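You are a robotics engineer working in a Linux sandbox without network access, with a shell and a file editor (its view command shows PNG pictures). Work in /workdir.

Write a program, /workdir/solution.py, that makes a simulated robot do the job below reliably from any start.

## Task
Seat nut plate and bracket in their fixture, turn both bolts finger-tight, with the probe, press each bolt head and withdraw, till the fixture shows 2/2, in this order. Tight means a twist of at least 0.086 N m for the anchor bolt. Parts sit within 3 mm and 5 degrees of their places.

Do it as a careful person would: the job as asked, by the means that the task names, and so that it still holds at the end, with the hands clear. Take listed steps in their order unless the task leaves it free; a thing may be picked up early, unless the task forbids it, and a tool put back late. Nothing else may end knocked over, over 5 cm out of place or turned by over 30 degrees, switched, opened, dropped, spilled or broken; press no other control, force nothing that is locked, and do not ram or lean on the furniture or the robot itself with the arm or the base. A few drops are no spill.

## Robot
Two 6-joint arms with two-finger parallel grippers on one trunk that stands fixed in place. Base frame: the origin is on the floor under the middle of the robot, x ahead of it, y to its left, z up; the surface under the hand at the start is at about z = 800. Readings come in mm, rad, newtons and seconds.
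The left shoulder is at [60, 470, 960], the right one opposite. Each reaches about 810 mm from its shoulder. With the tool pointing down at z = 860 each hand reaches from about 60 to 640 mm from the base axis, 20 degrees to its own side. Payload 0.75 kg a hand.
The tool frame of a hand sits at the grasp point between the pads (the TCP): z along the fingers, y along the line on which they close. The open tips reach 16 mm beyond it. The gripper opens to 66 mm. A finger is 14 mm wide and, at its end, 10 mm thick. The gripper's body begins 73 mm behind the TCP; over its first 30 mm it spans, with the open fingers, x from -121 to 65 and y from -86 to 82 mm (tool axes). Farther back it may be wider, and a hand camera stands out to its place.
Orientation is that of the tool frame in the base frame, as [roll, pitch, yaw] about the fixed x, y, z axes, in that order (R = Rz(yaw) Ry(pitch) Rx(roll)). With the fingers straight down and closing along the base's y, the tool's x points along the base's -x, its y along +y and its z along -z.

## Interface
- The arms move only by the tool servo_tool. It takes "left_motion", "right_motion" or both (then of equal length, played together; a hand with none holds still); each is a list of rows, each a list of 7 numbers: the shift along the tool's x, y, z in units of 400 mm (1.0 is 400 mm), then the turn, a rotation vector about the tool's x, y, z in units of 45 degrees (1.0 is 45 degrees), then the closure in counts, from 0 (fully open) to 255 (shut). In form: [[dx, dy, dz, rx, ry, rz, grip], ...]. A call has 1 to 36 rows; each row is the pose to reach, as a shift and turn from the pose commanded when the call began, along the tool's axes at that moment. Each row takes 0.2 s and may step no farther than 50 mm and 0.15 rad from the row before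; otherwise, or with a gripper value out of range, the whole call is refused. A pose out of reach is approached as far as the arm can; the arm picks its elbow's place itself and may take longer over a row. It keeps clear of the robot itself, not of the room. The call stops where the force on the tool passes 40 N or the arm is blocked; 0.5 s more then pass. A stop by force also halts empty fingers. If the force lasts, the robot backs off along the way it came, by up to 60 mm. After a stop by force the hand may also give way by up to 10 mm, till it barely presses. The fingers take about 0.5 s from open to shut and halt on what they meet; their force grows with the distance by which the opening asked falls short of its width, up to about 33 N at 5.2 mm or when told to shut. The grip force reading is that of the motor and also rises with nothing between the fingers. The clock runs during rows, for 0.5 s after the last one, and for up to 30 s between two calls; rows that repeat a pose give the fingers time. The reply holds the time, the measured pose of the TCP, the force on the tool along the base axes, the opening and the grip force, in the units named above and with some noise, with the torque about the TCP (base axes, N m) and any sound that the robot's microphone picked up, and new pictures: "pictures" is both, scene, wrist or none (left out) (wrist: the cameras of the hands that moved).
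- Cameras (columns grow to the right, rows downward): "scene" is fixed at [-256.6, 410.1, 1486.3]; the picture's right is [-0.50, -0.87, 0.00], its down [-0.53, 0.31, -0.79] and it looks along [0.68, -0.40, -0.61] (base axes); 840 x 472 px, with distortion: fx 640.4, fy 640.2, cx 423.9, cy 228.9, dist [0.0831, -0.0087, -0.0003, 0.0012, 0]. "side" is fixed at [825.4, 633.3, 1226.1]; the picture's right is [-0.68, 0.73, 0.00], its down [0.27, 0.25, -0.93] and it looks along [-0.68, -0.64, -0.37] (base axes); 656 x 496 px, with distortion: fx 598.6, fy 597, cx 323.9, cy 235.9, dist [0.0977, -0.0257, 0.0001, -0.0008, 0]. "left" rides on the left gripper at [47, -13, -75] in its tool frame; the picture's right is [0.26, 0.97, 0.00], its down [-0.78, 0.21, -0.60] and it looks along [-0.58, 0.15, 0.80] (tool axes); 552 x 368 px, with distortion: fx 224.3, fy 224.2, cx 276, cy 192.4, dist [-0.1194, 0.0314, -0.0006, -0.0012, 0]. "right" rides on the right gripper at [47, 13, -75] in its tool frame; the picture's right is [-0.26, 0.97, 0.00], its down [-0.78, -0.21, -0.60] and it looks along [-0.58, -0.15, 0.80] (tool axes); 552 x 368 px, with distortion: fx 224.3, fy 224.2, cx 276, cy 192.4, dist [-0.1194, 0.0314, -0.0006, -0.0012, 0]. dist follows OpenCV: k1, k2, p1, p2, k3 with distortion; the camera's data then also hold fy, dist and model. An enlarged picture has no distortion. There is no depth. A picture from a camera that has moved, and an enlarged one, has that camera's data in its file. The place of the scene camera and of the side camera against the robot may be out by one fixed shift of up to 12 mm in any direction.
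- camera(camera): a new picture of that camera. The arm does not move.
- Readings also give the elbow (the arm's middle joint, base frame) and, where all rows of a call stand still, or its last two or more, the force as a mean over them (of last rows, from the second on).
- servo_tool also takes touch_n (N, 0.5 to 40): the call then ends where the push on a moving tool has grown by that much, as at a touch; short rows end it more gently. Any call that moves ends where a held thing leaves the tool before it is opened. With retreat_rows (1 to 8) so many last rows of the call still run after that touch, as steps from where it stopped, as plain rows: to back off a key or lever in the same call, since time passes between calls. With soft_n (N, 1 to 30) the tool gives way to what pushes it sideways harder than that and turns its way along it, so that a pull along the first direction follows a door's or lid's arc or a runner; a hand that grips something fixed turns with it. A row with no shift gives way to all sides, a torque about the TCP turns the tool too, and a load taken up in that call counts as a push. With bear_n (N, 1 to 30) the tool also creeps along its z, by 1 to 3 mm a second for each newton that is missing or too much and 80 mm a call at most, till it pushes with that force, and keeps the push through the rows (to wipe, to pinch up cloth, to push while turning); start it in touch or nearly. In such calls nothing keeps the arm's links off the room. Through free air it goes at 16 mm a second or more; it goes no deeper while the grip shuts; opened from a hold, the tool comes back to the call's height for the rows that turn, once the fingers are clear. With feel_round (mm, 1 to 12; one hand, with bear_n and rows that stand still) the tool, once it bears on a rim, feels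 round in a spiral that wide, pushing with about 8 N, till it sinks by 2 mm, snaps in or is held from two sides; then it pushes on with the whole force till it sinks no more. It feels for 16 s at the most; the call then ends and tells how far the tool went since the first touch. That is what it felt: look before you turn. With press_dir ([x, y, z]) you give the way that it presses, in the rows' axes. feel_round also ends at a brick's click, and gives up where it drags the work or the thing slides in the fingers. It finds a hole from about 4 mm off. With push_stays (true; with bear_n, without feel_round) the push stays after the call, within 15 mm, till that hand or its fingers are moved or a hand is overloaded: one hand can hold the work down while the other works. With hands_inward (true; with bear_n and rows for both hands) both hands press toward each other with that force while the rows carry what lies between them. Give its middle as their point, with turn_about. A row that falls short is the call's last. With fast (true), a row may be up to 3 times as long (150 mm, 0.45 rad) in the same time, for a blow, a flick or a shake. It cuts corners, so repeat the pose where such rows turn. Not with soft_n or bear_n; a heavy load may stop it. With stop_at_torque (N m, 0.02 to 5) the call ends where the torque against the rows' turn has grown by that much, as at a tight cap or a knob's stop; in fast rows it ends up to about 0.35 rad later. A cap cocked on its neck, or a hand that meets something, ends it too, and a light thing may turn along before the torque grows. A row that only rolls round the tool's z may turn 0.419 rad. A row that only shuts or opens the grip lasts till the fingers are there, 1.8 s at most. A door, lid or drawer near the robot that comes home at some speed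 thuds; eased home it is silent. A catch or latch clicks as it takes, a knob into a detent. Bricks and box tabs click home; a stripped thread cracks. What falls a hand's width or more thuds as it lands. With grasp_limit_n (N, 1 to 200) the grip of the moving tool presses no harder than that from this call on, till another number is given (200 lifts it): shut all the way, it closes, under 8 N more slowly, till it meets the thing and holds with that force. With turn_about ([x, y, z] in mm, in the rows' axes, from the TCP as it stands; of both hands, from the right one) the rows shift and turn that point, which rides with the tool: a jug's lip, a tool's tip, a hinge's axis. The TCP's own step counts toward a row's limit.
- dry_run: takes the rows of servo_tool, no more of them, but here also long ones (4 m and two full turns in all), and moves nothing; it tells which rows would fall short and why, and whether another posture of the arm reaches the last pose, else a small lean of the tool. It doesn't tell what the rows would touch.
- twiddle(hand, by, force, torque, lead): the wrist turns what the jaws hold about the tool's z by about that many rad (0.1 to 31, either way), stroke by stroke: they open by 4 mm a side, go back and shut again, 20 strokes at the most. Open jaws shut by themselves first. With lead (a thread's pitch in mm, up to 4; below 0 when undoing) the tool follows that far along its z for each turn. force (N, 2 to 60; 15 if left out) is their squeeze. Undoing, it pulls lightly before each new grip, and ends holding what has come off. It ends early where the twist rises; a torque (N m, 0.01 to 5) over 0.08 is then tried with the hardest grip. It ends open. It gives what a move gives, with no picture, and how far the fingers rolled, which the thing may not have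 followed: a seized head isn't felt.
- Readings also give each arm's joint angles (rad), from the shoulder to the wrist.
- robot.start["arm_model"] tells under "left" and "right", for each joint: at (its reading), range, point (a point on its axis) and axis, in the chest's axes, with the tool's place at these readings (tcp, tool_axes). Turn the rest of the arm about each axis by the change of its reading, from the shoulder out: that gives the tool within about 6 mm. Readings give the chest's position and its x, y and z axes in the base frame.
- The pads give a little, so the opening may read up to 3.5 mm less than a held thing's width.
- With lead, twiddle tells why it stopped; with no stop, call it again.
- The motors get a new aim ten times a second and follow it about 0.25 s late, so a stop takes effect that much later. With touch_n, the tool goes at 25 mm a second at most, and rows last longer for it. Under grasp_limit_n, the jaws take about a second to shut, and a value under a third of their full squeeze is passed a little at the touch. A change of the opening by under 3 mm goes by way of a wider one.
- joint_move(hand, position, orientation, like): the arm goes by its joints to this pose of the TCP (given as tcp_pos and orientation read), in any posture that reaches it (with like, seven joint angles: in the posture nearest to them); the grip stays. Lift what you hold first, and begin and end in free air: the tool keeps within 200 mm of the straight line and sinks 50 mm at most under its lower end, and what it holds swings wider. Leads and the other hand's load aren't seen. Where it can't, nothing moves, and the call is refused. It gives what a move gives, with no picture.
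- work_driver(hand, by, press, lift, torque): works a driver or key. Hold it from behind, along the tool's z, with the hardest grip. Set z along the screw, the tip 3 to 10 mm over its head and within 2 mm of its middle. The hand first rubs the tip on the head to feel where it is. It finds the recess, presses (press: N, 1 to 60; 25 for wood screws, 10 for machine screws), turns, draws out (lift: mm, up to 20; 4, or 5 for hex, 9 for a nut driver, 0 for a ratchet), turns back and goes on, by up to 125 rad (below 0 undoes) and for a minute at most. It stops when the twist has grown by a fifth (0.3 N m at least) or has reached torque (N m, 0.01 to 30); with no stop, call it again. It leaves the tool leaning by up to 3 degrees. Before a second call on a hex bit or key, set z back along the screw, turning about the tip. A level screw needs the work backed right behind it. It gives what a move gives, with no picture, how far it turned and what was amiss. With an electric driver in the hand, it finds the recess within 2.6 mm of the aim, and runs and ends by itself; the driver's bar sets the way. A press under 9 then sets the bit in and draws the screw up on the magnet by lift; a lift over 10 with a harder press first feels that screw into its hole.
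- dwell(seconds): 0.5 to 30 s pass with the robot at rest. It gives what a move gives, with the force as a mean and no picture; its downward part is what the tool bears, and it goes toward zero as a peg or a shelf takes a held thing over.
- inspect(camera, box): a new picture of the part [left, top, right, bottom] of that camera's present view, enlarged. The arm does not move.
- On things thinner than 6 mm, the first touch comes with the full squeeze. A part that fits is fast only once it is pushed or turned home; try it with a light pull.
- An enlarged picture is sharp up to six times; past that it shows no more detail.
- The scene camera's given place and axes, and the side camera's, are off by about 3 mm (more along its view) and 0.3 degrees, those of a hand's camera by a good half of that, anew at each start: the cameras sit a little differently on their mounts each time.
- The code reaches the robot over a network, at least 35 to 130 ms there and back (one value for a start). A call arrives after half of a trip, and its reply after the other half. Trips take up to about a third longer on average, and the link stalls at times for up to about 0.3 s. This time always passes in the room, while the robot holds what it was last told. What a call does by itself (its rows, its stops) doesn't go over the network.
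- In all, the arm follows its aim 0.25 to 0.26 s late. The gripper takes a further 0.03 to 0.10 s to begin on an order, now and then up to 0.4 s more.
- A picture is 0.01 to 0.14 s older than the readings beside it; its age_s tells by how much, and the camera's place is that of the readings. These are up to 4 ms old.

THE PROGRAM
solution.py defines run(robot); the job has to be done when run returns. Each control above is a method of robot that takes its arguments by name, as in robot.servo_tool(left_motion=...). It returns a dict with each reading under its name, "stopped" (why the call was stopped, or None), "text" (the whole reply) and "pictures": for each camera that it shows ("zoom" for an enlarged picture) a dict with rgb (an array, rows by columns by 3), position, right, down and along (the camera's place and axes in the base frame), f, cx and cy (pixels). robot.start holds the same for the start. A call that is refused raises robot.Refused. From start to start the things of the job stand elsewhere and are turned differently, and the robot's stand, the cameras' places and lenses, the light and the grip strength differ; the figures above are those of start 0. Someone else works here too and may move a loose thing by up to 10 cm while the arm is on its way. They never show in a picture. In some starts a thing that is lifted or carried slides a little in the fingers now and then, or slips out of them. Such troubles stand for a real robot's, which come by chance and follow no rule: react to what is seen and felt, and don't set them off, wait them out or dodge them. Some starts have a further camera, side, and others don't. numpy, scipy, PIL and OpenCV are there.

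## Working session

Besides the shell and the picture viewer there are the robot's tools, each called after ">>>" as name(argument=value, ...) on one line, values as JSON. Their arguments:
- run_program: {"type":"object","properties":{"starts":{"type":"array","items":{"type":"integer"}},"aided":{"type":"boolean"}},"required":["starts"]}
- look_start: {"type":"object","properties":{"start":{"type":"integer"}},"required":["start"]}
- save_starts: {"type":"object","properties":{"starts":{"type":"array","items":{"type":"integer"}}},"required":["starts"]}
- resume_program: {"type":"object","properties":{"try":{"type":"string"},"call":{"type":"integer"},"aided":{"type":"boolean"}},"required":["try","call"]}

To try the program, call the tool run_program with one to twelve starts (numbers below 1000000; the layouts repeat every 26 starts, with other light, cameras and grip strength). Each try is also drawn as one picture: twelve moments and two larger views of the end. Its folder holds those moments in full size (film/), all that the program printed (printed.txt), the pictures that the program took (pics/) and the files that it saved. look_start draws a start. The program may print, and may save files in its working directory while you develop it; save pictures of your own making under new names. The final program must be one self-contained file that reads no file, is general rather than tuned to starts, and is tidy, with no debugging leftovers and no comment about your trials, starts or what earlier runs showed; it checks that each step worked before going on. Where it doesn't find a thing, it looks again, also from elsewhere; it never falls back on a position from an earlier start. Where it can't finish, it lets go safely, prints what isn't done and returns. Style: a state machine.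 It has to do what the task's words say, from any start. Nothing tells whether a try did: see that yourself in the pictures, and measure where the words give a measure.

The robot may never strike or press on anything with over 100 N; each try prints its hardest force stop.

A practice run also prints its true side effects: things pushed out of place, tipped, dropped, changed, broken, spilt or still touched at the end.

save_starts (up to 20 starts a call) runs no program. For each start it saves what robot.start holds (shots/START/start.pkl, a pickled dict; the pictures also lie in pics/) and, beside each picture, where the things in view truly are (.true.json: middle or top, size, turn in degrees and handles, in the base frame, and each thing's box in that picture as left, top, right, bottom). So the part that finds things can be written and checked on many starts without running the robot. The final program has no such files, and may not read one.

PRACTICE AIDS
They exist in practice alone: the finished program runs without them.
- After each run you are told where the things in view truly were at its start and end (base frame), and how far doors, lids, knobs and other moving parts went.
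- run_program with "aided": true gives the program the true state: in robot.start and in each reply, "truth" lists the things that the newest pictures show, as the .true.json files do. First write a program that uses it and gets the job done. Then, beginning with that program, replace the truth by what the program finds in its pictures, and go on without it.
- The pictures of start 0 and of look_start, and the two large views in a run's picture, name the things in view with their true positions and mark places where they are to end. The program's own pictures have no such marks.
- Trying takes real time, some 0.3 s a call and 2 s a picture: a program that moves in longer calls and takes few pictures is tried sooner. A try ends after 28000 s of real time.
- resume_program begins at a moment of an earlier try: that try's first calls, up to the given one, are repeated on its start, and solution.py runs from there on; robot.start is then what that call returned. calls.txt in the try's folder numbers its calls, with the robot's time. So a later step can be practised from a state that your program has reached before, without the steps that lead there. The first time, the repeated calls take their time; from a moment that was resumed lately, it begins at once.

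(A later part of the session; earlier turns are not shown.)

```bash
cd /workdir; cat src/c_models.py prog.py; grep -v '^ *$' runs/036_start61/log.txt | cut -c1-260 | grep -E "STATE|SITS|SETBACK|LOCATED|EXAM|SCAN|TRUTHNEW" | head -70
```

```text
# ---------------------------------------------------------------- the things of the job, each standing on z = 0

TABLE = 800.0
DECK, REST = 12.0, 26.0                         # heights of the fixture's plate and of the bracket's rests
NEST_X, HOLE_Y = -17.8, 30.0                    # the two bolt holes, on the fixture
PINS, PIN_HEIGHT = ((-25.9, 70.0), (-7.9, -70.0)), 16.8
BRACKET_X, SHEET = -10.8, 2.2                   # the seated bracket's origin, and its thickness
SHANK, BOLT_TOP, PITCH = 16.0, 26.0, 1.5
BOLT_STARTED, BOLT_HOME = 24.0, 14.0            # height of a bolt's tip as it stands in its nut, and when it is tight
PROBE_CAP, SOCKET = 168.0, 5.5                  # the middle of the probe's cap, and how far its end goes over a head
HOLDER_FLOOR, HOLDER_RIM = 7.8, 58.3
SCREEN = ((38.8, 50.0, 82.4), (38.8, -50.0, 82.4), (38.8, -50.0, 60.5), (38.8, 50.0, 60.5))


def fixture_shape(loaded=False):
    solids = [box((-67.3, 67.3), (-105, 105), (0, DECK)), box((38.8, 66), (-59.3, 59.3), (DECK, 87)),
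              box((-61.4, -50.5), (-55, 55), (DECK - 0.05, DECK + 0.05), dark=True, mark=True),
              box((38.75, 38.85), (-50, 50), (60.5, 82.4), dark=True, mark=True)]
    black = dict(dark=True, creases=False)
    for side, pin in zip((1, -1), PINS):
        solids += [lathe([(4, REST), (4, REST + 11), (1.8, REST + PIN_HEIGHT)], pin, 16)]
        solids += [lathe([(5, DECK), (5, DECK + 1)], (x, side * 95.2), 16, **black) for x in (-57.6, 57.6)]
        if not loaded:
            solids += [lathe([(10.8, DECK), (10.8, REST - 0.4)], pin, dark=True),
                       box((NEST_X - 16.7, NEST_X + 16.7), (side * 50.9, side * 55.7), (DECK, 18.8), **black)]
            solids += [box((NEST_X + k * 12.9, NEST_X + k * 16.7), (side * 34.4, side * 50.9), (DECK, 18.8), **black)
                       for k in (1, -1)]
    return Shape(solids, 3)


def bracket_shape():
    half = [(-31, 73), (-19, 85), (28, 85), (31, 82)]
    solids = [prism(half + [(x, -y) for x, y in half], (0, SHEET))]
    solids += [Solid([(x, side * y, z) for x in (28, 31) for side in (1, -1) for y, z in outline])
               for outline in (((80, SHEET), (80, 13.6), (40, 19.7)), ((40, 19.69), (24, 37.8)))]
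    solids += [disc(6.3, SHEET, (NEST_X - BRACKET_X, y)) for y in (-HOLE_Y, HOLE_Y)]
    solids += [disc(4.8, SHEET, (x - BRACKET_X, y)) for x, y in PINS]
    solids += [box((-21, 28), (y - 1.9, y + 1.9), (SHEET - 0.05, SHEET + 0.05), mark=True) for y in (-52.2, 0, 52.2)]
    solids += [Solid([(x + e, y, 24.4 + z) for e in (-0.05, 0.05) for y, z in rounded(13, 5.4, 4.5)], mark=True)
               for x in (28, 31)]
    return Shape(solids, 3)


def finger_shape(gap, whole=False):
    """Both fingers, in the tool's frame: their tapering ends, or the whole of them."""
    levels = [((8.7, -1.3), (0, 1.7), 15.5), ((18.8, -19.4), (5, 24.4), -36)]
    levels += [((28, -28), (5, 25.7), -50), ((28, -28), (5, 25.7), -70)] if whole else []
    return Shape([Solid([(x, side * (gap / 2 + y), z) for xs, ys, z in levels for x in xs for y in ys],
                        dark=True, creases=False) for side in (1, -1)], 30 if whole else 1.5)


FIXTURE, LOADED_FIXTURE, BRACKET = fixture_shape(), fixture_shape(loaded=True), bracket_shape()
PLATE = Shape([prism(rounded(11.9, 50, 2.5), (0, 14))] + [disc(6.1, 14, (0, y)) for y in (-HOLE_Y, HOLE_Y)],
              2.5, np.pi, tint=(0.5, 0.5, -1))
BOLT = Shape([lathe([(4.2, 0), (4.9, 0.8), (4.9, SHANK)], sides=20),
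              lathe([(11, SHANK), (11, SHANK + 1.2), (7.5, SHANK + 2.3)]),
              lathe([(8.08, SHANK + 1.8), (8.08, BOLT_TOP - 0.5)], sides=6)], 1.2, np.pi / 3)
PROBE = Shape([lathe([(13, 0), (13, 26), (9, 30)], dark=True), lathe([(9, 30), (9, 42)], dark=True),
               lathe([(9.3, 42), (9.3, 57)]), lathe([(9, 57), (9, 68)], dark=True),
               lathe([(10.5, 68), (17, 79), (17, 85)]), lathe([(16, 85), (16, 153)], dark=True),
               lathe([(17, 153), (17, 176), (14, 180)])], 3, 0)
HOLDER = Shape([box((-35, 35), (-35, 35), (0, HOLDER_FLOOR), dark=True), lathe([(21.1, HOLDER_FLOOR), (21.1, HOLDER_RIM)]),
                disc(17.3, HOLDER_RIM), box((-33.3, -23.1), (-20, 20), (7.75, 7.85), mark=True)], 3)
BLOCK = Shape([prism(rounded(16, 40, 3), (0, 21.8))] + [disc(5.8, 21.8, (0, y), dark=True) for y in (-22, 22)],
              2.5, np.pi, tint=(-1, 0, 1))

# the tilts at which the round things can rest
BOLT_ON_TIP, BOLT_HEAD_UP, BOLT_HEAD_DOWN, BOLT_ON_HEAD = np.array([0, 68, 112, 180]) * DEG
STANCES = {BOLT: (BOLT_ON_TIP, BOLT_HEAD_UP, BOLT_HEAD_DOWN, BOLT_ON_HEAD), PROBE: (0, 88.5 * DEG)}


def unspun(shape, pose, like):
    """A round thing's pose, turned about its own z to come nearest to another pose."""
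    axes = pose[:3, :3].T @ like[:3, :3]
    return pose @ turn(Z * np.arctan2(axes[1, 0] - axes[0, 1], axes[0, 0] + axes[1, 1])) if shape in STANCES else pose


def resting(shape, x, y, heading=0.0, tilt=0.0, level=TABLE):
    """A thing's pose on the bench, its middle at x, y and its z tilted toward the heading."""
    pose = turn(Z * heading) @ turn(Y * tilt)
    middle = carry(pose, shape.middle)
    return shift(x - middle[0], y - middle[1], level - carry(pose, shape.corners)[:, 2].min()) @ pose


def tilt_of(pose):
    return float(np.arccos(np.clip(pose[2, 2], -1, 1)))


def nearest_stance(pose):
    return min(STANCES[BOLT], key=lambda tilt: abs(tilt - tilt_of(pose)))


def heading_of(pose):
    """Where a tilted thing's z points, or an upright one's x."""
    return float(np.arctan2(*pose[1::-1, 2 if 20 * DEG < tilt_of(pose) < 160 * DEG else 0]))
import pickle,time,traceback
LOG=open('log.txt','w')
T0=time.time(); NSET=0
class Abort(BaseException): pass
def say(*a,**k):
    global NSET
    if a and isinstance(a[0],str) and a[0]=='STATE': a=a+('%.0f min'%((time.time()-T0)/60),)
    print(*a,file=LOG,flush=True,**k)
    NSET+=bool(a) and isinstance(a[0],str) and a[0]=='SETBACK'
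    if NSET>MAXSET or time.time()-T0>60*MAXMIN: raise Abort()
MAXSET,MAXMIN=6,85
np.set_printoptions(linewidth=200,suppress=True,precision=2)
def tw(t): return np.r_[t[:3],t[3:]/DEG].round(2)
class Spy:
    def __init__(s,r): s.r=r; s.start=r.start; s.Refused=r.Refused; s.n=0; s.truth=r.start.get('truth')
    known={}
    def watch(s,k):
        for x in s.truth or []:
            if x['name'] in ('nut plate','anchor bracket','probe','bolt block','anchor bolt'):
                old=s.known.setdefault(x['name'],[]); c=np.array(x['centre'])
                if not any(length(c-o)<6 for o in old): old.append(c); say('   ',s.n,'TRUTHNEW',x['name'],x['centre'],x['yaw'],x['tilt'])
    def __getattr__(s,k):
        def f(**kw):
            s.n+=1; r=getattr(s.r,k)(**kw); s.truth=r.get('truth',s.truth)
            s.watch(k)
            extra=[x for x in r['text'].split('\n') if not x.startswith(('left_','right_','chest','t:','taken','stops so far')) and 'joints allow' not in x and 'of its own' not in x]
            if extra: say('   ',s.n,k,'TEXT',extra)
            return r
        return f
SPY=None
def draw(view,items,text):
    im=view.rgb[:,:,::-1].copy()
    for n,(shape,pose) in enumerate(items):
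        for p in view.outline(shape,pose)[1]: cv2.circle(im,tuple(np.round(p*16).astype(int).tolist()),10,[(0,0,255),(0,200,0)][n],-1,cv2.LINE_AA,4)
    cv2.putText(im,text,(5,22),0,.7,(0,0,0),4); cv2.putText(im,text,(5,22),0,.7,(0,255,255),1)
    return im
_locate=View.locate; NAMES={FIXTURE:'fix',LOADED_FIXTURE:'fixL',PLATE:'plate',BRACKET:'bracket',BOLT:'bolt',PROBE:'probe',HOLDER:'holder',BLOCK:'block'}
def locate(v,shape,expected,doubt):
    f=_locate(v,shape,expected,doubt); n=NAMES.get(shape,'?')
    if QUIET: return f
    say('   ',SPY.n,'fit',n,'sup %.2f seen %.2f'%(f.support,f.seen),tw(twist_between(expected,f.pose)),'sd',tw(np.sqrt(np.diag(doubt))))
    cv2.imwrite('f%03d_%s.jpg'%(SPY.n,n),draw(v,[(shape,f.pose)],'%d %s %.2f'%(SPY.n,n,f.support)))
    return f
View.locate=locate
_settle=Arm.settle
def settle(a,target,point=(0,0,10),**k):
    n=SPY.n; m0=a.miss(target,point); r=_settle(a,target,point,**k); say('   ',SPY.n,'settle',SPY.n-n,tw(m0),'->',tw(a.miss(target,point)),'z %.1f'%a.pose[2,3],'F',a.force); return r
Arm.settle=settle
_gap=Arm.set_gap
def set_gap(a,gap,**k): _gap(a,gap,**k); say('   ',SPY.n,'gap asked %.1f got %.1f'%(gap,a.gap))
Arm.set_gap=set_gap
def from_truth(H,truth):
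    b=H.bench; bolts=iter(b.bolts); rng=np.random.default_rng(0)
    for x in truth:
        t={'bracket fixture':b.fixture,'nut plate':b.plate,'anchor bracket':b.bracket,'probe':b.probe,'bolt block':b.block}.get(x['name']) or (next(bolts) if x['name']=='anchor bolt' else None)
        if t: b.set_down(t,shift(*x['centre'][:2],800)@turn(Z*(x['yaw']+90)*DEG),(2,2,.3),(.2,.2,20 if t.shape is BOLT else 1))
    b.set_down(b.holder,b.fixture.pose@shift(57.5,-190,0),1,.3)
def run(robot):
    global SPY
    SPY=Spy(robot)
    try: test(SPY)
    except Abort: print('ABORT')
    except Exception: LOG.write(traceback.format_exc()); LOG.flush(); print('EXC')
_play=Arm.play
def play(a,path,*p,**k):
    q0=a.joints.copy()
    try: _play(a,path,*p,**k)
    finally:
        if VERBOSE: say('     ',SPY.n,'play',len(path),'go',tw(twist_between(a.linkage.tool(q0),a.linkage.tool(path[-1])))[:3].round(1),'left',tw(twist_between(a.pose,a.linkage.tool(path[-1]))).round(1),'dq',((path[-1]-q0)*1000).round().astype(int),'e',((path[-1]-a.joints)*1000).round().astype(int),'F',a.force.round().astype(int))
Arm.play=play
VERBOSE=False

def EXAMINED(H,thing,looks,single,best):
    say('   ',SPY.n,'EXAM',thing.name,len(looks),'here',[round(f.merit,2) for f in looks[-1][1]],'both %.2f'%best.merit,'' if best.pose is None else '%s tilt %.1f'%(carry(best.pose,thing.shape.middle).round(1),tilt_of(best.pose)/DEG))
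    v,fits=looks[-1]; items=[(thing.shape,f.pose) for f in fits[:1]]+([(thing.shape,best.pose)] if best.pose is not None else [])
    cv2.imwrite('f%03d_exam.jpg'%SPY.n,draw(v,items,'%d %s %.2f %.2f'%(SPY.n,thing.name,fits[0].merit if fits else 0,best.merit)))
_agree=View.agree
def agree(v,*a):
    global QUIET
    QUIET=True
    try: return _agree(v,*a)
    finally: QUIET=False
View.agree=agree; QUIET=False
TN={'bracket':'anchor bracket','nut plate':'nut plate','probe':'probe','fixture':'bracket fixture','block':'bolt block','holder':'-'}
SEEN={}
def TRUTH(thing):
    xs=[x for x in SPY.truth or [] if x['name']==TN.get(thing.name,'anchor bolt')]
    near=thing.middle if thing.found else thing.last_seen
    xs.sort(key=lambda x:length(np.array(x['centre'])-near))
    return (xs[0]['centre'],xs[0]['yaw'],xs[0]['tilt']) if xs else None
_loc=Scout.locate
def s_locate(H,thing):
    if thing.rider is not None or thing.examined: return
    t=time.time(); n=SPY.n; _loc(H,thing); say('LOCATED',thing.name,thing.middle.round(1),'tilt %.1f'%(tilt_of(thing.pose)/DEG),'TRUE',TRUTH(thing),'%d calls %.0fs'%(SPY.n-n,time.time()-t))
Scout.locate=s_locate
_nl=Planner.next_leg
def nl(P,*a):
    pickle.dump(dict(things=[(t.name,t.pose if t.found else None,t.examined,t in P.bench.loose) for t in P.bench.things],arms=[(x.q,x.offsets) for x in P.arms],thing=a[0].name,goals=a[1],extra=a[2]),open('leg%03d.pkl'%SPY.n,'wb'))
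    t=time.time(); leg=_nl(P,*a); ln=lambda T:np.degrees(np.arccos(np.clip(-T[2,2],-1,1)))
    say('LEG',leg.thing.name,leg.arm.side,'cost %.1f'%leg.cost,'interim' if leg.interim else '','w',leg.grasp.width,'at',leg.grasp.hold[:3,3].round(),'lean %.0f/%.0f'%(ln(leg.thing.pose@leg.grasp.hold),ln(leg.goal@leg.grasp.hold)),'%.1fs'%(time.time()-t)); return leg
Planner.next_leg=nl

_ef=Planner.end_for
def ef(P,thing,*a):
    g=_ef(P,thing,*a); say('   ENDFOR',thing.name,'NONE' if g is None else (g[:3,3]-P.bench.fixture.pose[:3,3]).round(),'hold',inverse(thing.local)[:3,3].round(1),'tilt %.1f'%(tilt_of(thing.pose)/DEG)); return g
Planner.end_for=ef
STATE survey 0 0 min
    1 TRUTHNEW nut plate [268.0, 202.0, 807.0] -83.0 0
    1 TRUTHNEW anchor bracket [430.0, 368.0, 819.0] -103.0 0
    1 TRUTHNEW anchor bolt [474.0, 122.0, 813.0] -17.0 0
    1 TRUTHNEW anchor bolt [366.0, -65.0, 813.0] 150.0 0
    1 TRUTHNEW probe [305.0, -189.0, 890.0] 141.0 0
    1 TRUTHNEW bolt block [305.0, -100.0, 811.0] -90.0 0
   SCAN probe [([304, -188, 891], 0.84, 1.0), ([301, -211, 889], 0.58, 1.0), ([297, -201, 887], 0.5, 1.0)]
    35 EXAM probe 1 here [0.77, 0.76, 0.62, 0.61] both -0.21 
    37 EXAM probe 2 here [0.77, 0.77, 0.77, 0.77] both -0.21 
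    39 EXAM probe 3 here [0.64, 0.64, 0.64, 0.64] both 0.71 [ 304.6 -188.   890.9] tilt 0.6
LOCATED probe [ 304.7 -188.7  889.9] tilt 0.2 TRUE ([305.0, -189.0, 890.0], 141.0, 0) 10 calls 81s
   SCAN holder [([414, -98, 831], 0.85, 1.0), ([414, -98, 831], 0.85, 1.0), ([414, -98, 831], 0.82, 1.0), ([413, -98, 832], 0.75, 1.0), ([430, 390, 833], 0.42, 0.74)]
    41 EXAM holder 1 here [0.84, 0.84, 0.84, 0.84] both -0.21 
    43 EXAM holder 2 here [0.83, 0.83, 0.82, 0.82] both 0.83 [ 413.9 -100.6  828.9] tilt 0.3
LOCATED holder [ 413.8 -101.   829.1] tilt 0.2 TRUE None 4 calls 79s
   SCAN block [([304, -99, 815], 0.87, 1.0), ([304, -99, 815], 0.87, 1.0), ([304, -76, 816], 0.42, 1.0), ([515, -4, 833], 0.4, 1.0), ([263, 214, 820], 0.35, 1.0)]
    45 EXAM block 1 here [0.93, 0.93, 0.93, 0.93] both -0.21 
    47 EXAM block 2 here [0.87, 0.87, 0.87, 0.87] both 0.89 [ 304.  -101.9  811.8] tilt 0.5
LOCATED block [ 304.  -102.1  810.9] tilt 0.2 TRUE ([305.0, -100.0, 811.0], -90.0, 0) 4 calls 50s
   SCAN bracket [([425, 371, 823], 0.68, 0.78), ([425, 371, 823], 0.68, 0.78), ([425, 371, 823], 0.67, 0.78), ([427, 370, 814], np.float64(0.64), 0.52), ([427, 369, 814], np.float64(0.63), 0.52)]
    50 EXAM bracket 1 here [0.68, 0.68, 0.68, 0.68] both -0.21 
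    52 EXAM bracket 2 here [0.67, 0.67, 0.64, 0.64] both 0.68 [424.2 368.9 821.4] tilt 1.3
LOCATED bracket [422.3 368.9 819.1] tilt 0.3 TRUE ([430.0, 368.0, 819.0], -103.0, 0) 5 calls 291s
   SCAN nut plate [([264, 202, 802], 0.9, 0.99), ([264, 202, 802], 0.9, 0.99), ([509, 277, 822], 0.45, 0.97), ([509, 277, 822], 0.44, 0.98), ([509, 282, 823], 0.44, 1.0)]
    54 EXAM nut plate 1 here [0.9, 0.9, 0.9, 0.9] both -0.21 
    56 EXAM nut plate 2 here [0.75, 0.75, 0.74, 0.74] both 0.77 [261.4 203.2 804.4] tilt 2.7
LOCATED nut plate [262.3 202.8 806.9] tilt 0.2 TRUE ([268.0, 202.0, 807.0], -83.0, 0) 4 calls 77s
   SCAN first bolt [([473, 123, 813], 0.74, 1.0), ([473, 123, 813], 0.72, 1.0), ([332, 160, 828], np.float64(0.63), 1.0), ([475, 122, 810], 0.56, 1.0), ([475, 122, 816], 0.55, 1.0)]
    58 EXAM first bolt 1 here [0.73, 0.73, 0.73, 0.73] both -0.21 
    60 EXAM first bolt 2 here [0.71, 0.71, 0.7, 0.7] both 0.71 [469.  124.1 815. ] tilt 2.6
LOCATED first bolt [469.6 123.9 812.9] tilt 0.0 TRUE ([474.0, 122.0, 813.0], -17.0, 0) 4 calls 158s
   SCAN second bolt [([366, -62, 809], 0.71, 1.0), ([366, -62, 809], 0.71, 1.0), ([366, -62, 811], 0.7, 1.0), ([362, -64, 814], 0.67, 1.0), ([231, 558, 808], 0.43, 1.0)]
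    63 EXAM second bolt 1 here [0.74, 0.74, 0.74, 0.72] both -0.21 
    65 EXAM second bolt 2 here [0.68, 0.68, 0.68, 0.68] both -0.21 
    67 EXAM second bolt 3 here [0.77, 0.76, 0.76, 0.76] both 0.77 [363.2 -66.  813.9] tilt 3.5
LOCATED second bolt [363.5 -66.1 812.8] tilt 0.0 TRUE ([366.0, -65.0, 813.0], 150.0, 0) 7 calls 231s
STATE seat_plate 67 18 min
SITS nut plate 139.75757225733042 [-74.07 112.65 -12.24   0.04   0.22   7.31]
    84 TRUTHNEW nut plate [267.0, 203.0, 822.0] -83.0 0
    86 TRUTHNEW nut plate [340.0, 88.0, 843.0] -90.0 1
    89 TRUTHNEW nut plate [339.0, 90.0, 835.0] -90.0 2
    93 TRUTHNEW nut plate [338.0, 91.0, 829.0] -90.0 2
    97 TRUTHNEW nut plate [340.0, 90.0, 822.0] -90.0 3
STATE seat_plate 102 19 min
    105 EXAM nut plate 1 here [0.85, 0.85, 0.83, 0.82] both -0.21 
    108 EXAM nut plate 2 here [0.86, 0.86, 0.86, 0.86] both -0.21 
    112 EXAM nut plate 3 here [0.85, 0.85, 0.85, 0.85] both 0.85 [336.8  90.8 817.1] tilt 3.6
LOCATED nut plate [336.5  91.2 816.5] tilt 3.9 TRUE ([340.0, 90.0, 819.0], -90.0, 0) 10 calls 72s
SITS nut plate 4.672896032240479 [-0.64  1.14 -2.43  1.51  3.62  0.65]
    133 TRUTHNEW nut plate [341.0, 87.0, 850.0] -90.0 1
STATE seat_plate 147 22 min
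    150 EXAM nut plate 1 here [0.85, 0.85, 0.84, 0.84] both -0.21 
    153 EXAM nut plate 2 here [0.85, 0.85, 0.85, 0.85] both -0.21 
    157 EXAM nut plate 3 here [0.86, 0.86, 0.85, 0.85] both 0.85 [336.3  90.3 817.1] tilt 3.7
LOCATED nut plate [336.   90.9 816.6] tilt 3.9 TRUE ([340.0, 90.0, 819.0], -90.0, 0) 10 calls 63s
SITS nut plate 4.48956670419108 [-0.87  1.05 -2.4   1.28  3.77  0.26]
STATE seat_plate 200 24 min
    203 EXAM nut plate 1 here [0.84, 0.84, 0.84, 0.83] both -0.21 
    206 EXAM nut plate 2 here [0.86, 0.86, 0.86, 0.86] both -0.21 
    210 EXAM nut plate 3 here [np.float64(0.85), np.float64(0.85), 0.85, 0.85] both 0.84 [336.2  91.  817.1] tilt 3.4
LOCATED nut plate [335.9  91.6 816.5] tilt 3.7 TRUE ([340.0, 90.0, 819.0], -90.0, 0) 10 calls 54s
SITS nut plate 4.613272275007364 [-0.86  1.92 -2.43  1.08  3.61  0.42]
STATE seat_plate 247 27 min
    250 EXAM nut plate 1 here [0.84, 0.84, 0.84, 0.84] both -0.21 
    253 EXAM nut plate 2 here [0.86, 0.86, 0.86, 0.85] both -0.21 
    257 EXAM nut plate 3 here [np.float64(0.85), 0.85, 0.85, 0.85] both 0.84 [335.9  90.3 817.2] tilt 3.5
LOCATED nut plate [335.5  90.9 816.6] tilt 3.7 TRUE ([340.0, 90.0, 819.0], -90.0, 0) 10 calls 49s
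SITS nut plate 4.350557642430079 [-1.04  1.33 -2.37  1.05  3.67  0.39]
STATE seat_plate 291 29 min
```

```bash
cd /workdir; grep -h "SITS" runs/036_start*/log.txt | awk '$4<12 || $3<12' | cut -c1-120 | head -80; ls runs/036_start61 | grep -E "f(10[3-9]|11[0-2])"
```

```text
SITS nut plate 3.3960389962469684 [ 0.11  0.68 -1.84  0.54  2.7   1.  ]
SITS bracket 1.33366814037372 [0.45 0.22 0.35 0.43 0.74 0.18]
SITS nut plate 3.3972945491579996 [-0.01  0.48 -1.94  0.63  3.67  0.26]
SITS bracket 0.9107600810627542 [ 0.58 -0.18  0.26 -0.05  0.42 -0.09]
SITS nut plate 4.751831074252794 [-0.13  1.27 -2.63  1.22  3.58  0.62]
SITS nut plate 4.647928265592908 [-0.36  1.75 -2.43  1.08  3.85  0.72]
SITS nut plate 4.6459076077423616 [ 0.24  1.2  -2.67  1.07  3.45  0.38]
SITS nut plate 4.70657413594964 [-0.04  1.06 -2.7   1.13  3.53  0.6 ]
SITS nut plate 4.457554822600004 [-0.87  1.66 -2.47  0.94  3.74  0.33]
SITS nut plate 4.547822514805706 [-0.37  1.39 -2.65  1.07  3.58  0.15]
SITS nut plate 4.636978676284839 [-0.2   1.08 -2.73  0.99  3.55  0.75]
SITS nut plate 4.843667886913063 [-0.92  2.32 -2.6   0.89  3.78  0.31]
SITS nut plate 3.444328331452396 [-0.24  0.61 -1.83  0.79  3.79  0.32]
SITS bracket 2.500827030508429 [ 0.36  0.65  0.79 -0.86  0.84 -0.32]
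SITS nut plate 3.3369146403417793 [  1.09  -1.04  -1.71   2.17   1.2  179.65]
SITS bracket 2.173390861031554 [-0.46 -0.46  1.26  0.06  1.14  0.24]
SITS nut plate 4.131166813798676 [-0.33  1.82 -2.19  1.11  2.48  0.54]
SITS nut plate 3.7069546668844695 [ 0.13  1.14 -2.12  0.85  2.58  0.44]
SITS nut plate 3.6676848741057744 [-0.61  1.8  -1.97  0.72  2.7   0.38]
SITS nut plate 3.511740442152142 [-0.13  1.02 -2.05  0.77  2.6   0.54]
SITS nut plate 3.6762026097440788 [-0.47  1.75 -1.99  0.75  2.65  0.47]
SITS nut plate 3.4540364793390137 [-0.51  1.41 -2.    0.66  2.67  0.26]
SITS bracket 1.2579920748179618 [ 0.06 -0.11  0.53  0.23  0.78  0.1 ]
SITS nut plate 4.672896032240479 [-0.64  1.14 -2.43  1.51  3.62  0.65]
SITS nut plate 4.48956670419108 [-0.87  1.05 -2.4   1.28  3.77  0.26]
SITS nut plate 4.613272275007364 [-0.86  1.92 -2.43  1.08  3.61  0.42]
SITS nut plate 4.350557642430079 [-1.04  1.33 -2.37  1.05  3.67  0.39]
SITS nut plate 4.327553733519572 [-0.94  1.64 -2.23  1.08  3.57  0.4 ]
SITS nut plate 4.6702747225976395 [-1.07  2.13 -2.42  1.    3.55  0.48]
SITS nut plate 4.523023340759555 [-0.91  2.05 -2.42  0.9   3.48  0.33]
SITS nut plate 4.585710559225602 [ 0.01  2.08 -2.36  0.96  3.5   0.5 ]
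SITS nut plate 4.280292236266573 [-1.08  1.61 -2.31  0.87  3.61  0.16]
SITS nut plate 3.2178669992017026 [-0.14 -0.   -1.99  0.31  3.79  0.09]
SITS bracket 1.557083029988013 [ 0.67 -0.21  0.5  -0.4   0.69 -0.01]
SITS nut plate 2.1712064475011097 [  -0.02    0.56   -1.63   -2.49   -0.32 -179.92]
SITS bracket 1.913214490393968 [-0.27 -0.2   1.22  0.06  0.91  0.24]
SITS nut plate 2.383413507741364 [ 1.13 -0.42 -1.2  -0.02  1.82  0.2 ]
SITS bracket 1.5832052756833144 [ 0.74  0.41  0.04 -0.64  0.29 -0.24]
SITS nut plate 3.7652157669692206 [   0.66    0.81   -2.12   -4.21    1.22 -179.58]
SITS nut plate 3.428873677666585 [  -0.08    1.58   -1.78   -4.18    0.85 -179.24]
SITS bracket 1.4181607970103602 [0.38 0.06 0.22 0.5  1.03 0.13]
SITS nut plate 2.9452370336227656 [   0.03    0.56   -1.82   -4.82    0.36 -179.73]
SITS bracket 0.844822082892914 [ 0.22  0.51 -0.01  0.18  0.64 -0.03]
f104_fix.jpg
f105_exam.jpg
f107_fix.jpg
f108_exam.jpg
f111_fix.jpg
f112_exam.jpg
f112_plate.jpg
```

```bash
cd /workdir; cat src/d_view.py src/h_eyes.py src/f_belief.py
```

```text
# ---------------------------------------------------------------- pictures and fitting shapes to them

class Fit:
    """A pose found in a picture, how much of the shape's outline supports it, and how well it is pinned down."""

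    def __init__(self, pose, support=0.0, seen=0.0, information=np.zeros((6, 6))):
        self.pose, self.support, self.seen, self.information = pose, support, seen, information

    @property
    def merit(self):
        return self.support - 0.3 * max(0.7 - self.seen, 0)


class View:
    """An undistorted picture, its camera's pose, and what is known to block its sight."""

    def __init__(self, picture, camera=None):
        self.rgb = np.ascontiguousarray(picture['rgb'])
        self.f, self.centre = picture['f'], np.array([picture['cx'], picture['cy']])
        self.size = np.array(self.rgb.shape[1::-1])
        self.camera = self.given_camera(picture) if camera is None else camera
        self.blockers, self.source, self.mask = [], None, None
        self._slopes, self._responses = {}, {}

    @staticmethod
    def given_camera(picture):
        camera = frame(picture['position'], picture['right'], picture['down'], picture['along'])
        return shift(camera[:3, 3]) @ turn(rotation_vector(camera))

    @property
    def eye(self):
        return self.camera[:3, 3]

    def project(self, points):
        local = carry(inverse(self.camera), points)
        return self.centre + self.f * local[..., :2] / np.maximum(local[..., 2:], 1e-3)

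    def ray(self, pixel):
        flat = (np.asarray(pixel, float) - self.centre) / self.f
        return np.concatenate([flat, np.ones_like(flat[..., :1])], axis=-1) @ self.camera[:3, :3].T

    def on_level(self, pixel, z):
        ray = self.ray(pixel)
        return self.eye + ray * (z - self.eye[2]) / ray[..., 2:]

    def scale(self, point):
        """Pixels to the millimetre at a point."""
        return self.f / max((point - self.eye) @ self.camera[:3, 2], 10.0)

    def shows(self, points, border=2):
        points = np.atleast_2d(points)
        pixels = self.project(points)
        shown = ((pixels > border) & (pixels < self.size - 1 - border)).all(axis=1)
        for shape, pose, margin in self.blockers:
            back = inverse(pose)
            shown[shown] = ~shape.hides(carry(back, self.eye), carry(back, points[shown]), margin)
        return shown

    def from_above(self, points, border, scale):
        """The bench around some points as a camera in the same place would show it if it looked straight down."""
        height = self.eye[2] - TABLE
        low, high = (points[:, :2].min(axis=0) - border - self.eye[:2]), (points[:, :2].max(axis=0) + border - self.eye[:2])
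        width, depth = ((high - low) * scale).astype(int)
        top = View(dict(rgb=np.zeros((depth, width, 3), np.uint8), f=scale * height, cx=-low[0] * scale, cy=high[1] * scale),
                   frame(self.eye, X, -Y, -Z))
        ground = top.on_level(np.dstack(np.meshgrid(np.arange(width), np.arange(depth))), TABLE)
        smooth = cv2.GaussianBlur(self.rgb, (0, 0), max(0.35 * self.scale(points.mean(axis=0)) / scale, 0.3))
        top.rgb = cv2.remap(smooth, self.project(ground).astype(np.float32), None, cv2.INTER_LINEAR,
                            borderMode=cv2.BORDER_REPLICATE)
        top.mask = np.zeros((depth, width), np.uint8)
        corners = np.array([(3, 3), (self.size[0] - 4, 3), self.size - 4, (3, self.size[1] - 4)])
        cv2.fillConvexPoly(top.mask, top.project(self.eye + self.ray(corners)).clip(-9999, 9999).astype(np.int32), 1)
        return top

    def pass_over(self, shape, pose, whole):
        """Keeps a known thing out of searches: all that it covers, or just its edges."""
        if whole:
            for solid in shape.solids:
                hull = cv2.convexHull(self.project(carry(pose, solid.corners)).clip(-9999, 9999).astype(np.int32))
                cv2.fillConvexPoly(self.mask, hull, 0)
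        for pixel in self.project(carry(pose, shape.visible_edges(carry(inverse(pose), self.eye))[0])).clip(-9999, 9999):
            cv2.circle(self.mask, pixel.astype(int).tolist(), int(2.5 * self.scale(pose[:3, 3])), 0, -1)

    def outline(self, shape, pose):
        """The shape's visible edge samples: points, pixels, outward normals, weights, darkness; and their share."""
        points, tangents, outward, lengths, dark = shape.visible_edges(carry(inverse(pose), self.eye))
        points, tangents, outward = carry(pose, points), tangents @ pose[:3, :3].T, outward @ pose[:3, :3].T
        pixels = self.project(points)
        along = self.project(points + 0.1 * tangents) - pixels
        normals = unit(along[:, ::-1] * [1, -1])
        normals *= np.where(((self.project(points + 0.1 * outward) - pixels) * normals).sum(axis=1) < 0, -1, 1)[:, None]
        weights = lengths * np.linalg.norm(np.cross(tangents, unit(points - self.eye)), axis=1)
        shown = self.shows(points)
        return (points[shown], pixels[shown], normals[shown], weights[shown], dark[shown],
                weights[shown].sum() / max(weights.sum(), 1e-9))

    def slopes(self, blur):
        if blur not in self._slopes:
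            smooth = cv2.GaussianBlur(np.sqrt(self.rgb.astype(np.float32) + 12) * 22, (0, 0), blur)
            self._slopes[blur] = [cv2.Scharr(smooth, cv2.CV_32F, *order, scale=(blur + 0.6) / 32) for order in ((1, 0), (0, 1))]
        return self._slopes[blur]

    @staticmethod
    def edge_strength(dx, dy, nx, ny):
        """How strongly the colour changes across a direction and not along it, and whether it gets lighter."""
        across, along = dx * nx + dy * ny, dx * ny - dy * nx
        strength = np.sqrt((across ** 2).mean(axis=-1)) - np.sqrt((along ** 2).mean(axis=-1))
        return np.maximum(strength, 0), across.sum(axis=-1) > 0

    def responses(self, shrink):
        """Edge maps for 16 signed directions, on a picture made smaller by `shrink`."""
        if shrink not in self._responses:
            dx, dy = (slope[::shrink, ::shrink] for slope in self.slopes(max(0.8, 0.5 * shrink)))
            rising, falling = [], []
            for angle in np.arange(8) * np.pi / 8:
                strength, lighter = self.edge_strength(dx, dy, np.float32(np.cos(angle)), np.float32(np.sin(angle)))
                strength = strength ** 2 / (strength ** 2 + 20) * (1 if self.mask is None else self.mask[::shrink, ::shrink])
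                for maps, side in ((rising, lighter), (falling, ~lighter)):
                    wide = cv2.dilate(strength * side, np.ones((3, 3), np.uint8))
                    maps.append(0.5 * (wide + strength * side))
            self._responses[shrink] = rising + falling
        return self._responses[shrink]

    def search(self, shape, poses, reach, level=False):
        """Tries each pose at every shift in the picture of up to `reach` mm; gives the best of each, best first."""
        scale = self.scale(carry(poses[0], shape.middle))
        shrink = int(np.clip(round(shape.grain * scale), 1, 8))
        radius = int(min(reach * scale, self.size.max()) / shrink) + 1
        signed = [np.pad(m, radius + 1) for m in self.responses(shrink)]
        either = [np.maximum(a, b) for a, b in zip(signed[:8], signed[8:])] * 2
        found, width = [], 2 * radius + 1
        for pose in poses:
            _, pixels, normals, weights, dark, share = self.outline(shape, pose)
            if len(pixels) < 8:
                continue
            total = np.zeros((width, width), np.float32)
            bins = np.round(np.arctan2(normals[:, 1], normals[:, 0]) * 8 / np.pi).astype(int) % 16
            for (u, v), index, weight, is_dark in zip(np.round(pixels / shrink).astype(int) + 1, bins, weights, dark):
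                total += (signed if is_dark else either)[index][v:v + width, u:u + width] * np.float32(weight)
            _, best, _, place = cv2.minMaxLoc(total)
            middle = carry(pose, shape.middle)
            pixel = self.project(middle) + (np.array(place) - radius) * shrink
            moved = self.on_level(pixel, middle[2]) if level else self.eye + unit(self.ray(pixel)) * length(middle - self.eye)
            found.append(Fit(shift(moved - middle) @ pose, best / weights.sum(), share))
        return sorted(found, key=lambda fit: -fit.support)

    def edges_near(self, pixels, normals, dark, reach):
        """The edges within `reach` pixels of each sample, along its normal: their offsets and strengths."""
        blur = 0.8 if reach < 8 else 1.3
        steps = np.arange(-np.ceil(reach) - 1, np.ceil(reach) + 1.5)
        grid = (pixels[:, None] + normals[:, None] * steps[:, None]).astype(np.float32)
        dx, dy = (cv2.remap(slope, grid, None, cv2.INTER_LINEAR) for slope in self.slopes(blur))
        strength, lighter = self.edge_strength(dx, dy, normals[:, 0, None, None], normals[:, 1, None, None])
        strength = strength * (lighter | (dark[:, None] == 0))
        before, here, after = strength[:, :-2], strength[:, 1:-1], strength[:, 2:]
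        offsets = steps[1:-1] + 0.5 * (after - before) / np.maximum(2 * here - before - after, 1e-6)
        peak = (here >= before) & (here > after)
        return np.where(peak, offsets, 0), np.where(peak, here, 0)

    def refine(self, shape, pose, expected, doubt, reach=2.5):
        """Pulls a pose onto the edges within `reach` mm, held to the expected pose as far as its covariance says."""
        scale = self.scale(carry(pose, shape.middle))
        prior, tight = np.linalg.inv(doubt), max(0.8, 0.2 * scale)
        for width in np.geomspace(max(reach * scale / 1.5, tight), tight, 5):
            points, pixels, normals, weights, dark, share = self.outline(shape, pose)
            if len(points) < 8:
                return Fit(pose)
            offsets, strengths = self.edges_near(pixels, normals, dark, 2.5 * width)
            sure = strengths ** 2 / (strengths ** 2 + 12)
            local = carry(inverse(self.camera), points)
            pull = np.c_[normals, -(normals * local[:, :2]).sum(axis=1) / local[:, 2]] * self.f / local[:, 2:]
            pull = pull @ self.camera[:3, :3].T
            jacobian = np.c_[pull, np.cross(points - pose[:3, 3], pull)]
            twist, error = np.zeros(6), twist_between(expected, pose)
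            for _ in range(5):
                near = np.exp(-0.5 * ((offsets - (jacobian @ twist)[:, None]) / width) ** 2)
                votes = sure * (strengths + 10) / 20 * near
                trust = votes.sum(axis=1) / (votes.sum(axis=1) + 0.15)
                target = (votes * offsets).sum(axis=1) / (votes.sum(axis=1) + 1e-9)
                weight = trust * weights / weights.sum() * min(60, weights.sum() * scale / 8) / width ** 2
                information = jacobian.T @ (jacobian * weight[:, None])
                twist = np.linalg.solve(information + prior, jacobian.T @ (weight * target) - prior @ error)
            pose = nudged(pose, twist)
        near = np.exp(-0.5 * ((offsets - (jacobian @ twist)[:, None]) / (1.3 * width)) ** 2)
        support = float((sure * near).max(axis=1) @ weights / weights.sum())
        return Fit(pose, support * (0.7 if self.lacks_tint(shape, pose) else 1), share, information)

    def lacks_tint(self, shape, pose):
        points = carry(pose, shape.middle + np.outer(np.linspace(-0.85, 0.85, 15) * shape.high[1], Y))
        columns, rows = self.project(points[self.shows(points)]).astype(int).T
        colours = self.rgb[rows, columns] + 1.0
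        return shape.tint is not None and len(rows) > 2 and np.median(colours @ shape.tint / colours.max(axis=1)) < 0.15

    def locate(self, shape, expected, doubt):
        """The best fit of a shape within its doubt: straight from the expected pose, or after a search around it."""
        about_middle = lever(expected[:3, :3] @ shape.middle)
        sigma = np.sqrt(np.diag(about_middle @ doubt @ about_middle.T))
        axis = expected[:3, 2]
        spin = min(2.5 * np.sqrt(axis @ doubt[3:, 3:] @ axis), shape.period / 2)
        reach = 3 * sigma[:3].max()
        fits = [self.refine(shape, expected, expected, doubt, np.clip(reach / 2, 1.2, 3))]
        if reach > 2.5 or spin * shape.radius > 2.5:
            count = int(spin * shape.radius / 3)
            turned = [expected @ turn(Z * angle) for angle in np.arange(-count, count + 1) * spin / (count + 0.5)]
            rough = self.search(shape, turned, reach + 1)
            fits += [self.refine(shape, fit.pose, expected, doubt, 2.4 * shape.grain) for fit in rough[:2]]

        def merit(fit):
            twist = twist_between(expected, fit.pose)
            return fit.support - 0.002 * twist @ np.linalg.solve(doubt, twist)
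        best = max(fits, key=merit)
        return self.refine(shape, best.pose, expected, doubt, 1.2) if merit(best) > 0.8 * best.support else Fit(expected)

    def agree(self, other, shape, fit, doubt):
        """Takes a fit in this picture to another picture and back; gives the pose and support that both bear out."""
        apart = spread(1.0, 0.4)
        there = other.locate(shape, fit.pose, np.linalg.inv(np.linalg.inv(doubt) + fit.information) + apart)
        back = self.refine(shape, there.pose, there.pose, np.linalg.inv(np.linalg.inv(doubt) + there.information) + apart, 1.5)
        support = min(there.support, back.support) * 0.6 + max(there.support, back.support) * 0.4
        return Fit(nudged(there.pose, twist_between(there.pose, back.pose) / 2), support, (there.seen + back.seen) / 2)


# ---------------------------------------------------------------- cameras, and following things with them

class Camera(Body):
    """A camera, fixed or on a hand. Its pictures are taken enlarged around points of interest."""

    def __init__(self, robot, name, belief, arm=None):
        super().__init__(name)
        self.robot, self.belief, self.rider = robot, belief, arm
        picture = robot.start['pictures'][name]
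        self.size = np.array(picture['rgb'].shape[1::-1])
        self.matrix = np.array([[picture['f'], 0, picture['cx']], [0, picture.get('fy', picture['f']), picture['cy']], [0, 0, 1]])
        self.distortion = np.array(picture.get('dist', np.zeros(5)), float)
        self.local = View.given_camera(picture)
        if arm is not None:
            self.local = inverse(arm.read_pose(robot.start)) @ self.local
        self.given_mount, self.calibrated = self.local, False
        belief.reset(self, spread(9, 0.4) if arm is None else spread(1.8, 0.25))

    def frame_for(self, points, border):
        """The box of the camera's own picture that holds these points, or None if they are out of its sight."""
        local = carry(inverse(self.pose), points)
        flat = np.clip(local[:, :2] / np.maximum(local[:, 2:], 1e-3), -1.6, 1.6)
        pixels = cv2.projectPoints(np.c_[flat, np.ones(len(flat))], np.zeros(3), np.zeros(3), self.matrix, self.distortion)[0][:, 0]
        pad = border * self.matrix[0, 0] / max(local[:, 2].mean(), 50)
        low, high = np.maximum(pixels.min(axis=0) - pad, 0), np.minimum(pixels.max(axis=0) + pad, self.size)
        if (high - low < 4).any():
            return None
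        half = max((high - low) / self.size, key=abs).clip(1 / 6, 1) * self.size / 2
        middle = np.clip((low + high) / 2, half, self.size - half)
        return [int(round(value)) for value in (*(middle - half), *(middle + half))]

    def shoot(self, points=None, border=10):
        box_ = [0, 0, *self.size.tolist()] if points is None else self.frame_for(np.atleast_2d(points), border)
        if box_ is None:
            return None
        picture = self.robot.inspect(camera=self.name, box=box_)['pictures']['zoom']
        if self.rider is not None:
            self.rider.q = self.rider.fused(self.rider.q, View.given_camera(picture) @ inverse(self.given_mount), 0.002)
        view = View(picture, self.pose)
        view.source = self
        return view

    def calibrate(self):
        """Finds where the camera sits on its hand from where it sees the fingers, unless that is known already."""
        if self.calibrated:
            return
        tool, fingers = self.rider.pose, finger_shape(self.rider.gap)
        view = self.shoot(carry(tool, fingers.corners[fingers.corners[:, 2] > 0]), 14)
        view.camera = self.local
        links = [(self, -lever(-self.local[:3, 3]))]
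        doubt = self.belief.doubt(links) + spread(0.3, 0.1)
        rough = view.search(fingers, [np.eye(4)], 6)
        fit = view.refine(fingers, rough[0].pose, np.eye(4), doubt, 3) if rough else Fit(None)
        self.calibrated = fit.support > 0.6
        say('   CALIB', self.name, fit.support)
        if self.calibrated:
            self.belief.learn(links, doubt, twist_between(np.eye(4), fit.pose), fit.information)


# ---------------------------------------------------------------- what is believed, and how surely

class Belief:
    """One Kalman filter over the joints' offsets, the cameras' mounts and the things' poses: six numbers a part."""

    def __init__(self):
        self.parts, self.covariance = [], np.zeros((0, 0))

    def block(self, part):
        if part not in self.parts:
            self.parts.append(part)
            self.covariance = np.pad(self.covariance, (0, 6))
        return slice(6 * self.parts.index(part), 6 * self.parts.index(part) + 6)

    def reset(self, part, doubt, links=()):
        """Gives a part a fresh error: one of its own with this covariance, on top of that of the linked parts."""
        block = self.block(part)
        shared, total = self.reading(links) @ self.covariance, self.doubt(links) + doubt
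        self.covariance[block], self.covariance[:, block] = shared, shared.T
        self.covariance[block, block] = total

    def loosen(self, part, doubt):
        block = self.block(part)
        self.covariance[block, block] += doubt

    def reading(self, links):
        matrix = np.zeros((6, len(self.covariance)))
        for part, link in links:
            matrix[:, self.block(part)] += link
        return matrix

    def doubt(self, links):
        matrix = self.reading(links)
        return matrix @ self.covariance @ matrix.T

    def learn(self, links, doubt, twist, information):
        """Takes in that a fit, begun with this doubt, moved by this twist and gained this information."""
        gain = self.covariance @ self.reading(links).T @ np.linalg.inv(doubt)
        self.covariance -= gain @ (doubt - np.linalg.inv(np.linalg.inv(doubt) + information)) @ gain.T
        self.covariance = (self.covariance + self.covariance.T) / 2
        for part, correction in zip(self.parts, (gain @ twist).reshape(-1, 6)):
            part.correct(correction)


class Body:
    """Something with an estimated pose: in the base frame, or in the frame of the hand that it rides on."""

    def __init__(self, name, shape=None):
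        self.name, self.shape, self.local, self.rider = name, shape, None, None
        self.examined, self.last_seen = False, None

    @property
    def found(self):
        return self.local is not None

    @property
    def pose(self):
        return self.local if self.rider is None else self.rider.pose @ self.local

    @property
    def middle(self):
        return carry(self.pose, self.shape.middle)

    def correct(self, twist):
        self.local = nudged(self.local, twist)

    def links(self, point):
        """How the errors of the filter's parts move a point that is fixed to this body."""
        if self.rider is None:
            return [(self, lever(point - self.pose[:3, 3]))]
        tool = self.rider.pose
        return [(self, lever(point - self.pose[:3, 3]) @ np.kron(np.eye(2), tool[:3, :3])),
                (self.rider, lever(point - tool[:3, 3]) @ self.rider.jacobian)]
```

```bash
cd /workdir; cat grid.py; python grid.py v/a.jpg 2 700 runs/036_start61/f105_exam.jpg runs/036_start61/f108_exam.jpg runs/036_start61/f112_exam.jpg runs/036_start61/f112_plate.jpg; ls runs/036_start61/pics | head -20; ls runs/036_start61/pics | wc -l
```

```text
import cv2,numpy as np,sys
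def grid(ims,out,cols=3,w=None):
    ims=[cv2.imread(i) if isinstance(i,str) else i for i in ims]
    if w: ims=[cv2.resize(i,(w,int(i.shape[0]*w/i.shape[1])),interpolation=cv2.INTER_AREA if i.shape[1]>w else cv2.INTER_CUBIC) for i in ims]
    h=max(i.shape[0] for i in ims); W=max(i.shape[1] for i in ims)
    ims=[cv2.copyMakeBorder(i,0,h-i.shape[0],0,W-i.shape[1],0) for i in ims]
    cols=min(cols,len(ims))
    while len(ims)%cols: ims.append(ims[0]*0)
    cv2.imwrite(out,np.vstack([np.hstack(ims[i:i+cols]) for i in range(0,len(ims),cols)]))
if __name__=='__main__':
    grid(sys.argv[4:],sys.argv[1],int(sys.argv[2]),int(sys.argv[3]))
000_left.json
000_left.png
000_right.json
000_right.png
000_scene.json
000_scene.png
000_side.json
000_side.png
003_zoom.json
003_zoom.png
004_zoom.json
004_zoom.png
007_zoom.json
007_zoom.png
010_zoom.json
010_zoom.png
012_zoom.json
012_zoom.png
016_zoom.json
016_zoom.png
384
```

View /workdir/v/a.jpg

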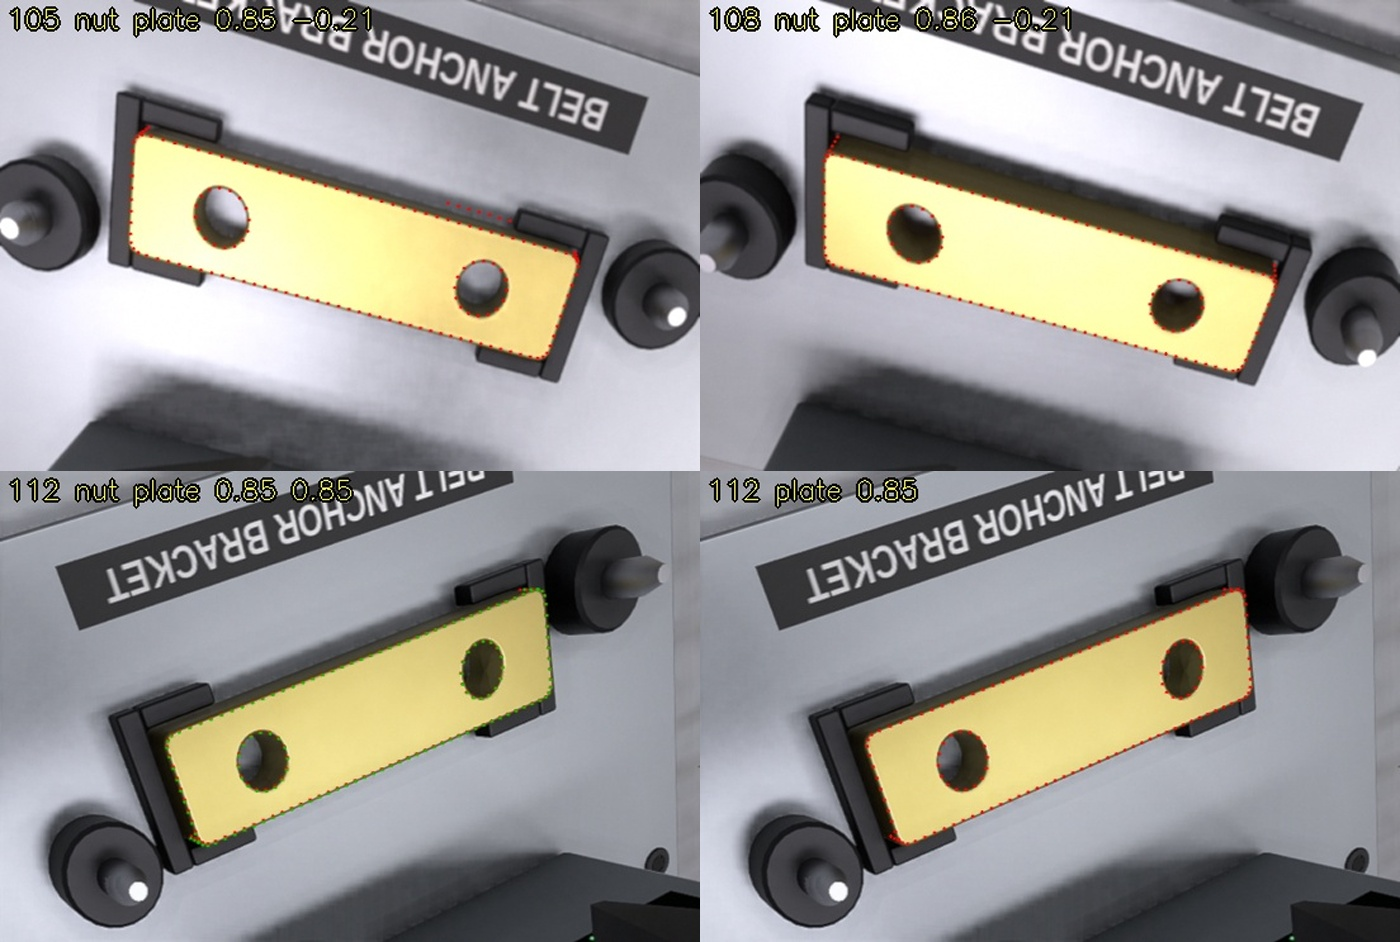

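```bash
cd /workdir; for f in runs/03[0-6]_start*/log.txt; do grep -B1 "SITS nut plate" $f | grep -v '^--' | paste - - | awk -v f=$f '{print f, $0}' | grep LOCATED | sed -e 's/LOCATED nut plate//' -e 's/[0-9]* calls [0-9]*s//' -e 's/runs\///' -e 's/\/log.txt//' ; done | awk '{for(i=1;i<=NF;i++) if($i=="SITS"){ if($(i+3)<20) print }}' | sed -e 's/\(\.[0-9][0-9]\)[0-9]*/\1/g' | cut -c1-170 | grep -v "^036" | head -70
```

```text
034_start0  [333.1 142.6 817.6] tilt 3.8 TRUE ([340.0, 139.0, 819.0], 90.0, 0) 	SITS nut plate 2.81 [-0.26 -0.24 -1.47  0.36  3.69  0.6 ]
034_start1  [394.1 -13.1 817.9] tilt 1.5 TRUE ([391.0, -11.0, 819.0], 90.0, 0) 	SITS nut plate 1.83 [ 0.82 -0.43 -1.   -0.09  1.54  0.13]
034_start10  [344.5 238.4 817.6] tilt 3.5 TRUE ([341.0, 240.0, 819.0], -90.0, 0) 	SITS nut plate 3.05 [ 0.62 -0.23 -1.33  0.56  3.48  0.32]
034_start13  [439.   -8.  818.2] tilt 1.5 TRUE ([439.0, -10.0, 819.0], 90.0, 0) 	SITS nut plate 1.42 [   0.06    0.65   -0.73   -2.27   -0.2  -179.82]
034_start17  [434.  -60.3 817.9] tilt 1.1 TRUE ([440.0, -60.0, 819.0], 90.0, 0) 	SITS nut plate 1.59 [   0.59    0.01   -0.9    -1.73   -0.12 -179.77]
034_start18  [344.4  38.5 816.6] tilt 3.6 TRUE ([339.0, 40.0, 819.0], 90.0, 0) 	SITS nut plate 3.26 [  -0.3     0.75   -2.29   -5.51   -0.18 -179.73]
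035_start1  [392.4 -14.  817.9] tilt 1.5 TRUE ([391.0, -10.0, 819.0], 90.0, 0) 	SITS nut plate 1.73 [ 0.71 -0.05 -0.93 -0.07  1.54  0.21]
035_start10  [344.8 240.5 817.5] tilt 3.6 TRUE ([341.0, 240.0, 819.0], -90.0, 0) 	SITS nut plate 3.19 [ 0.5   0.44 -1.39  0.77  3.51  0.34]
035_start13  [441.6  -8.4 818.1] tilt 1.5 TRUE ([441.0, -10.0, 819.0], 90.0, 0) 	SITS nut plate 1.89 [   0.94   -0.08   -0.85   -2.22   -0.13 -179.86]
035_start16  [ 390.2 -212.1  817.3] tilt 3.6 TRUE ([390.0, -210.0, 819.0], -91.0, 0) 	SITS nut plate 2.96 [ -0.     0.17  -1.67   5.65  -0.92 179.67]
035_start17  [433.5 -60.5 817.9] tilt 1.2 TRUE ([440.0, -60.0, 819.0], 90.0, 0) 	SITS nut plate 1.46 [   0.04   -0.14   -0.98   -1.86   -0.29 -179.4 ]
035_start18  [344.8  38.2 816.7] tilt 3.6 TRUE ([340.0, 40.0, 819.0], 90.0, 0) 	SITS nut plate 3.40 [  -0.03    0.32   -2.28   -5.48   -0.06 -179.35]
035_start2  [391.5 -12.  817.9] tilt 1.3 TRUE ([390.0, -10.0, 819.0], -90.0, 0) 	SITS nut plate 1.52 [   0.28    0.19   -0.99   -1.81   -0.27 -179.78]
035_start6  [437.7  41.  817.5] tilt 1.6 TRUE ([440.0, 40.0, 819.0], -90.0, 0) 	SITS nut plate 2.69 [ 0.96 -0.18 -1.38  0.12  1.64  0.74]
```

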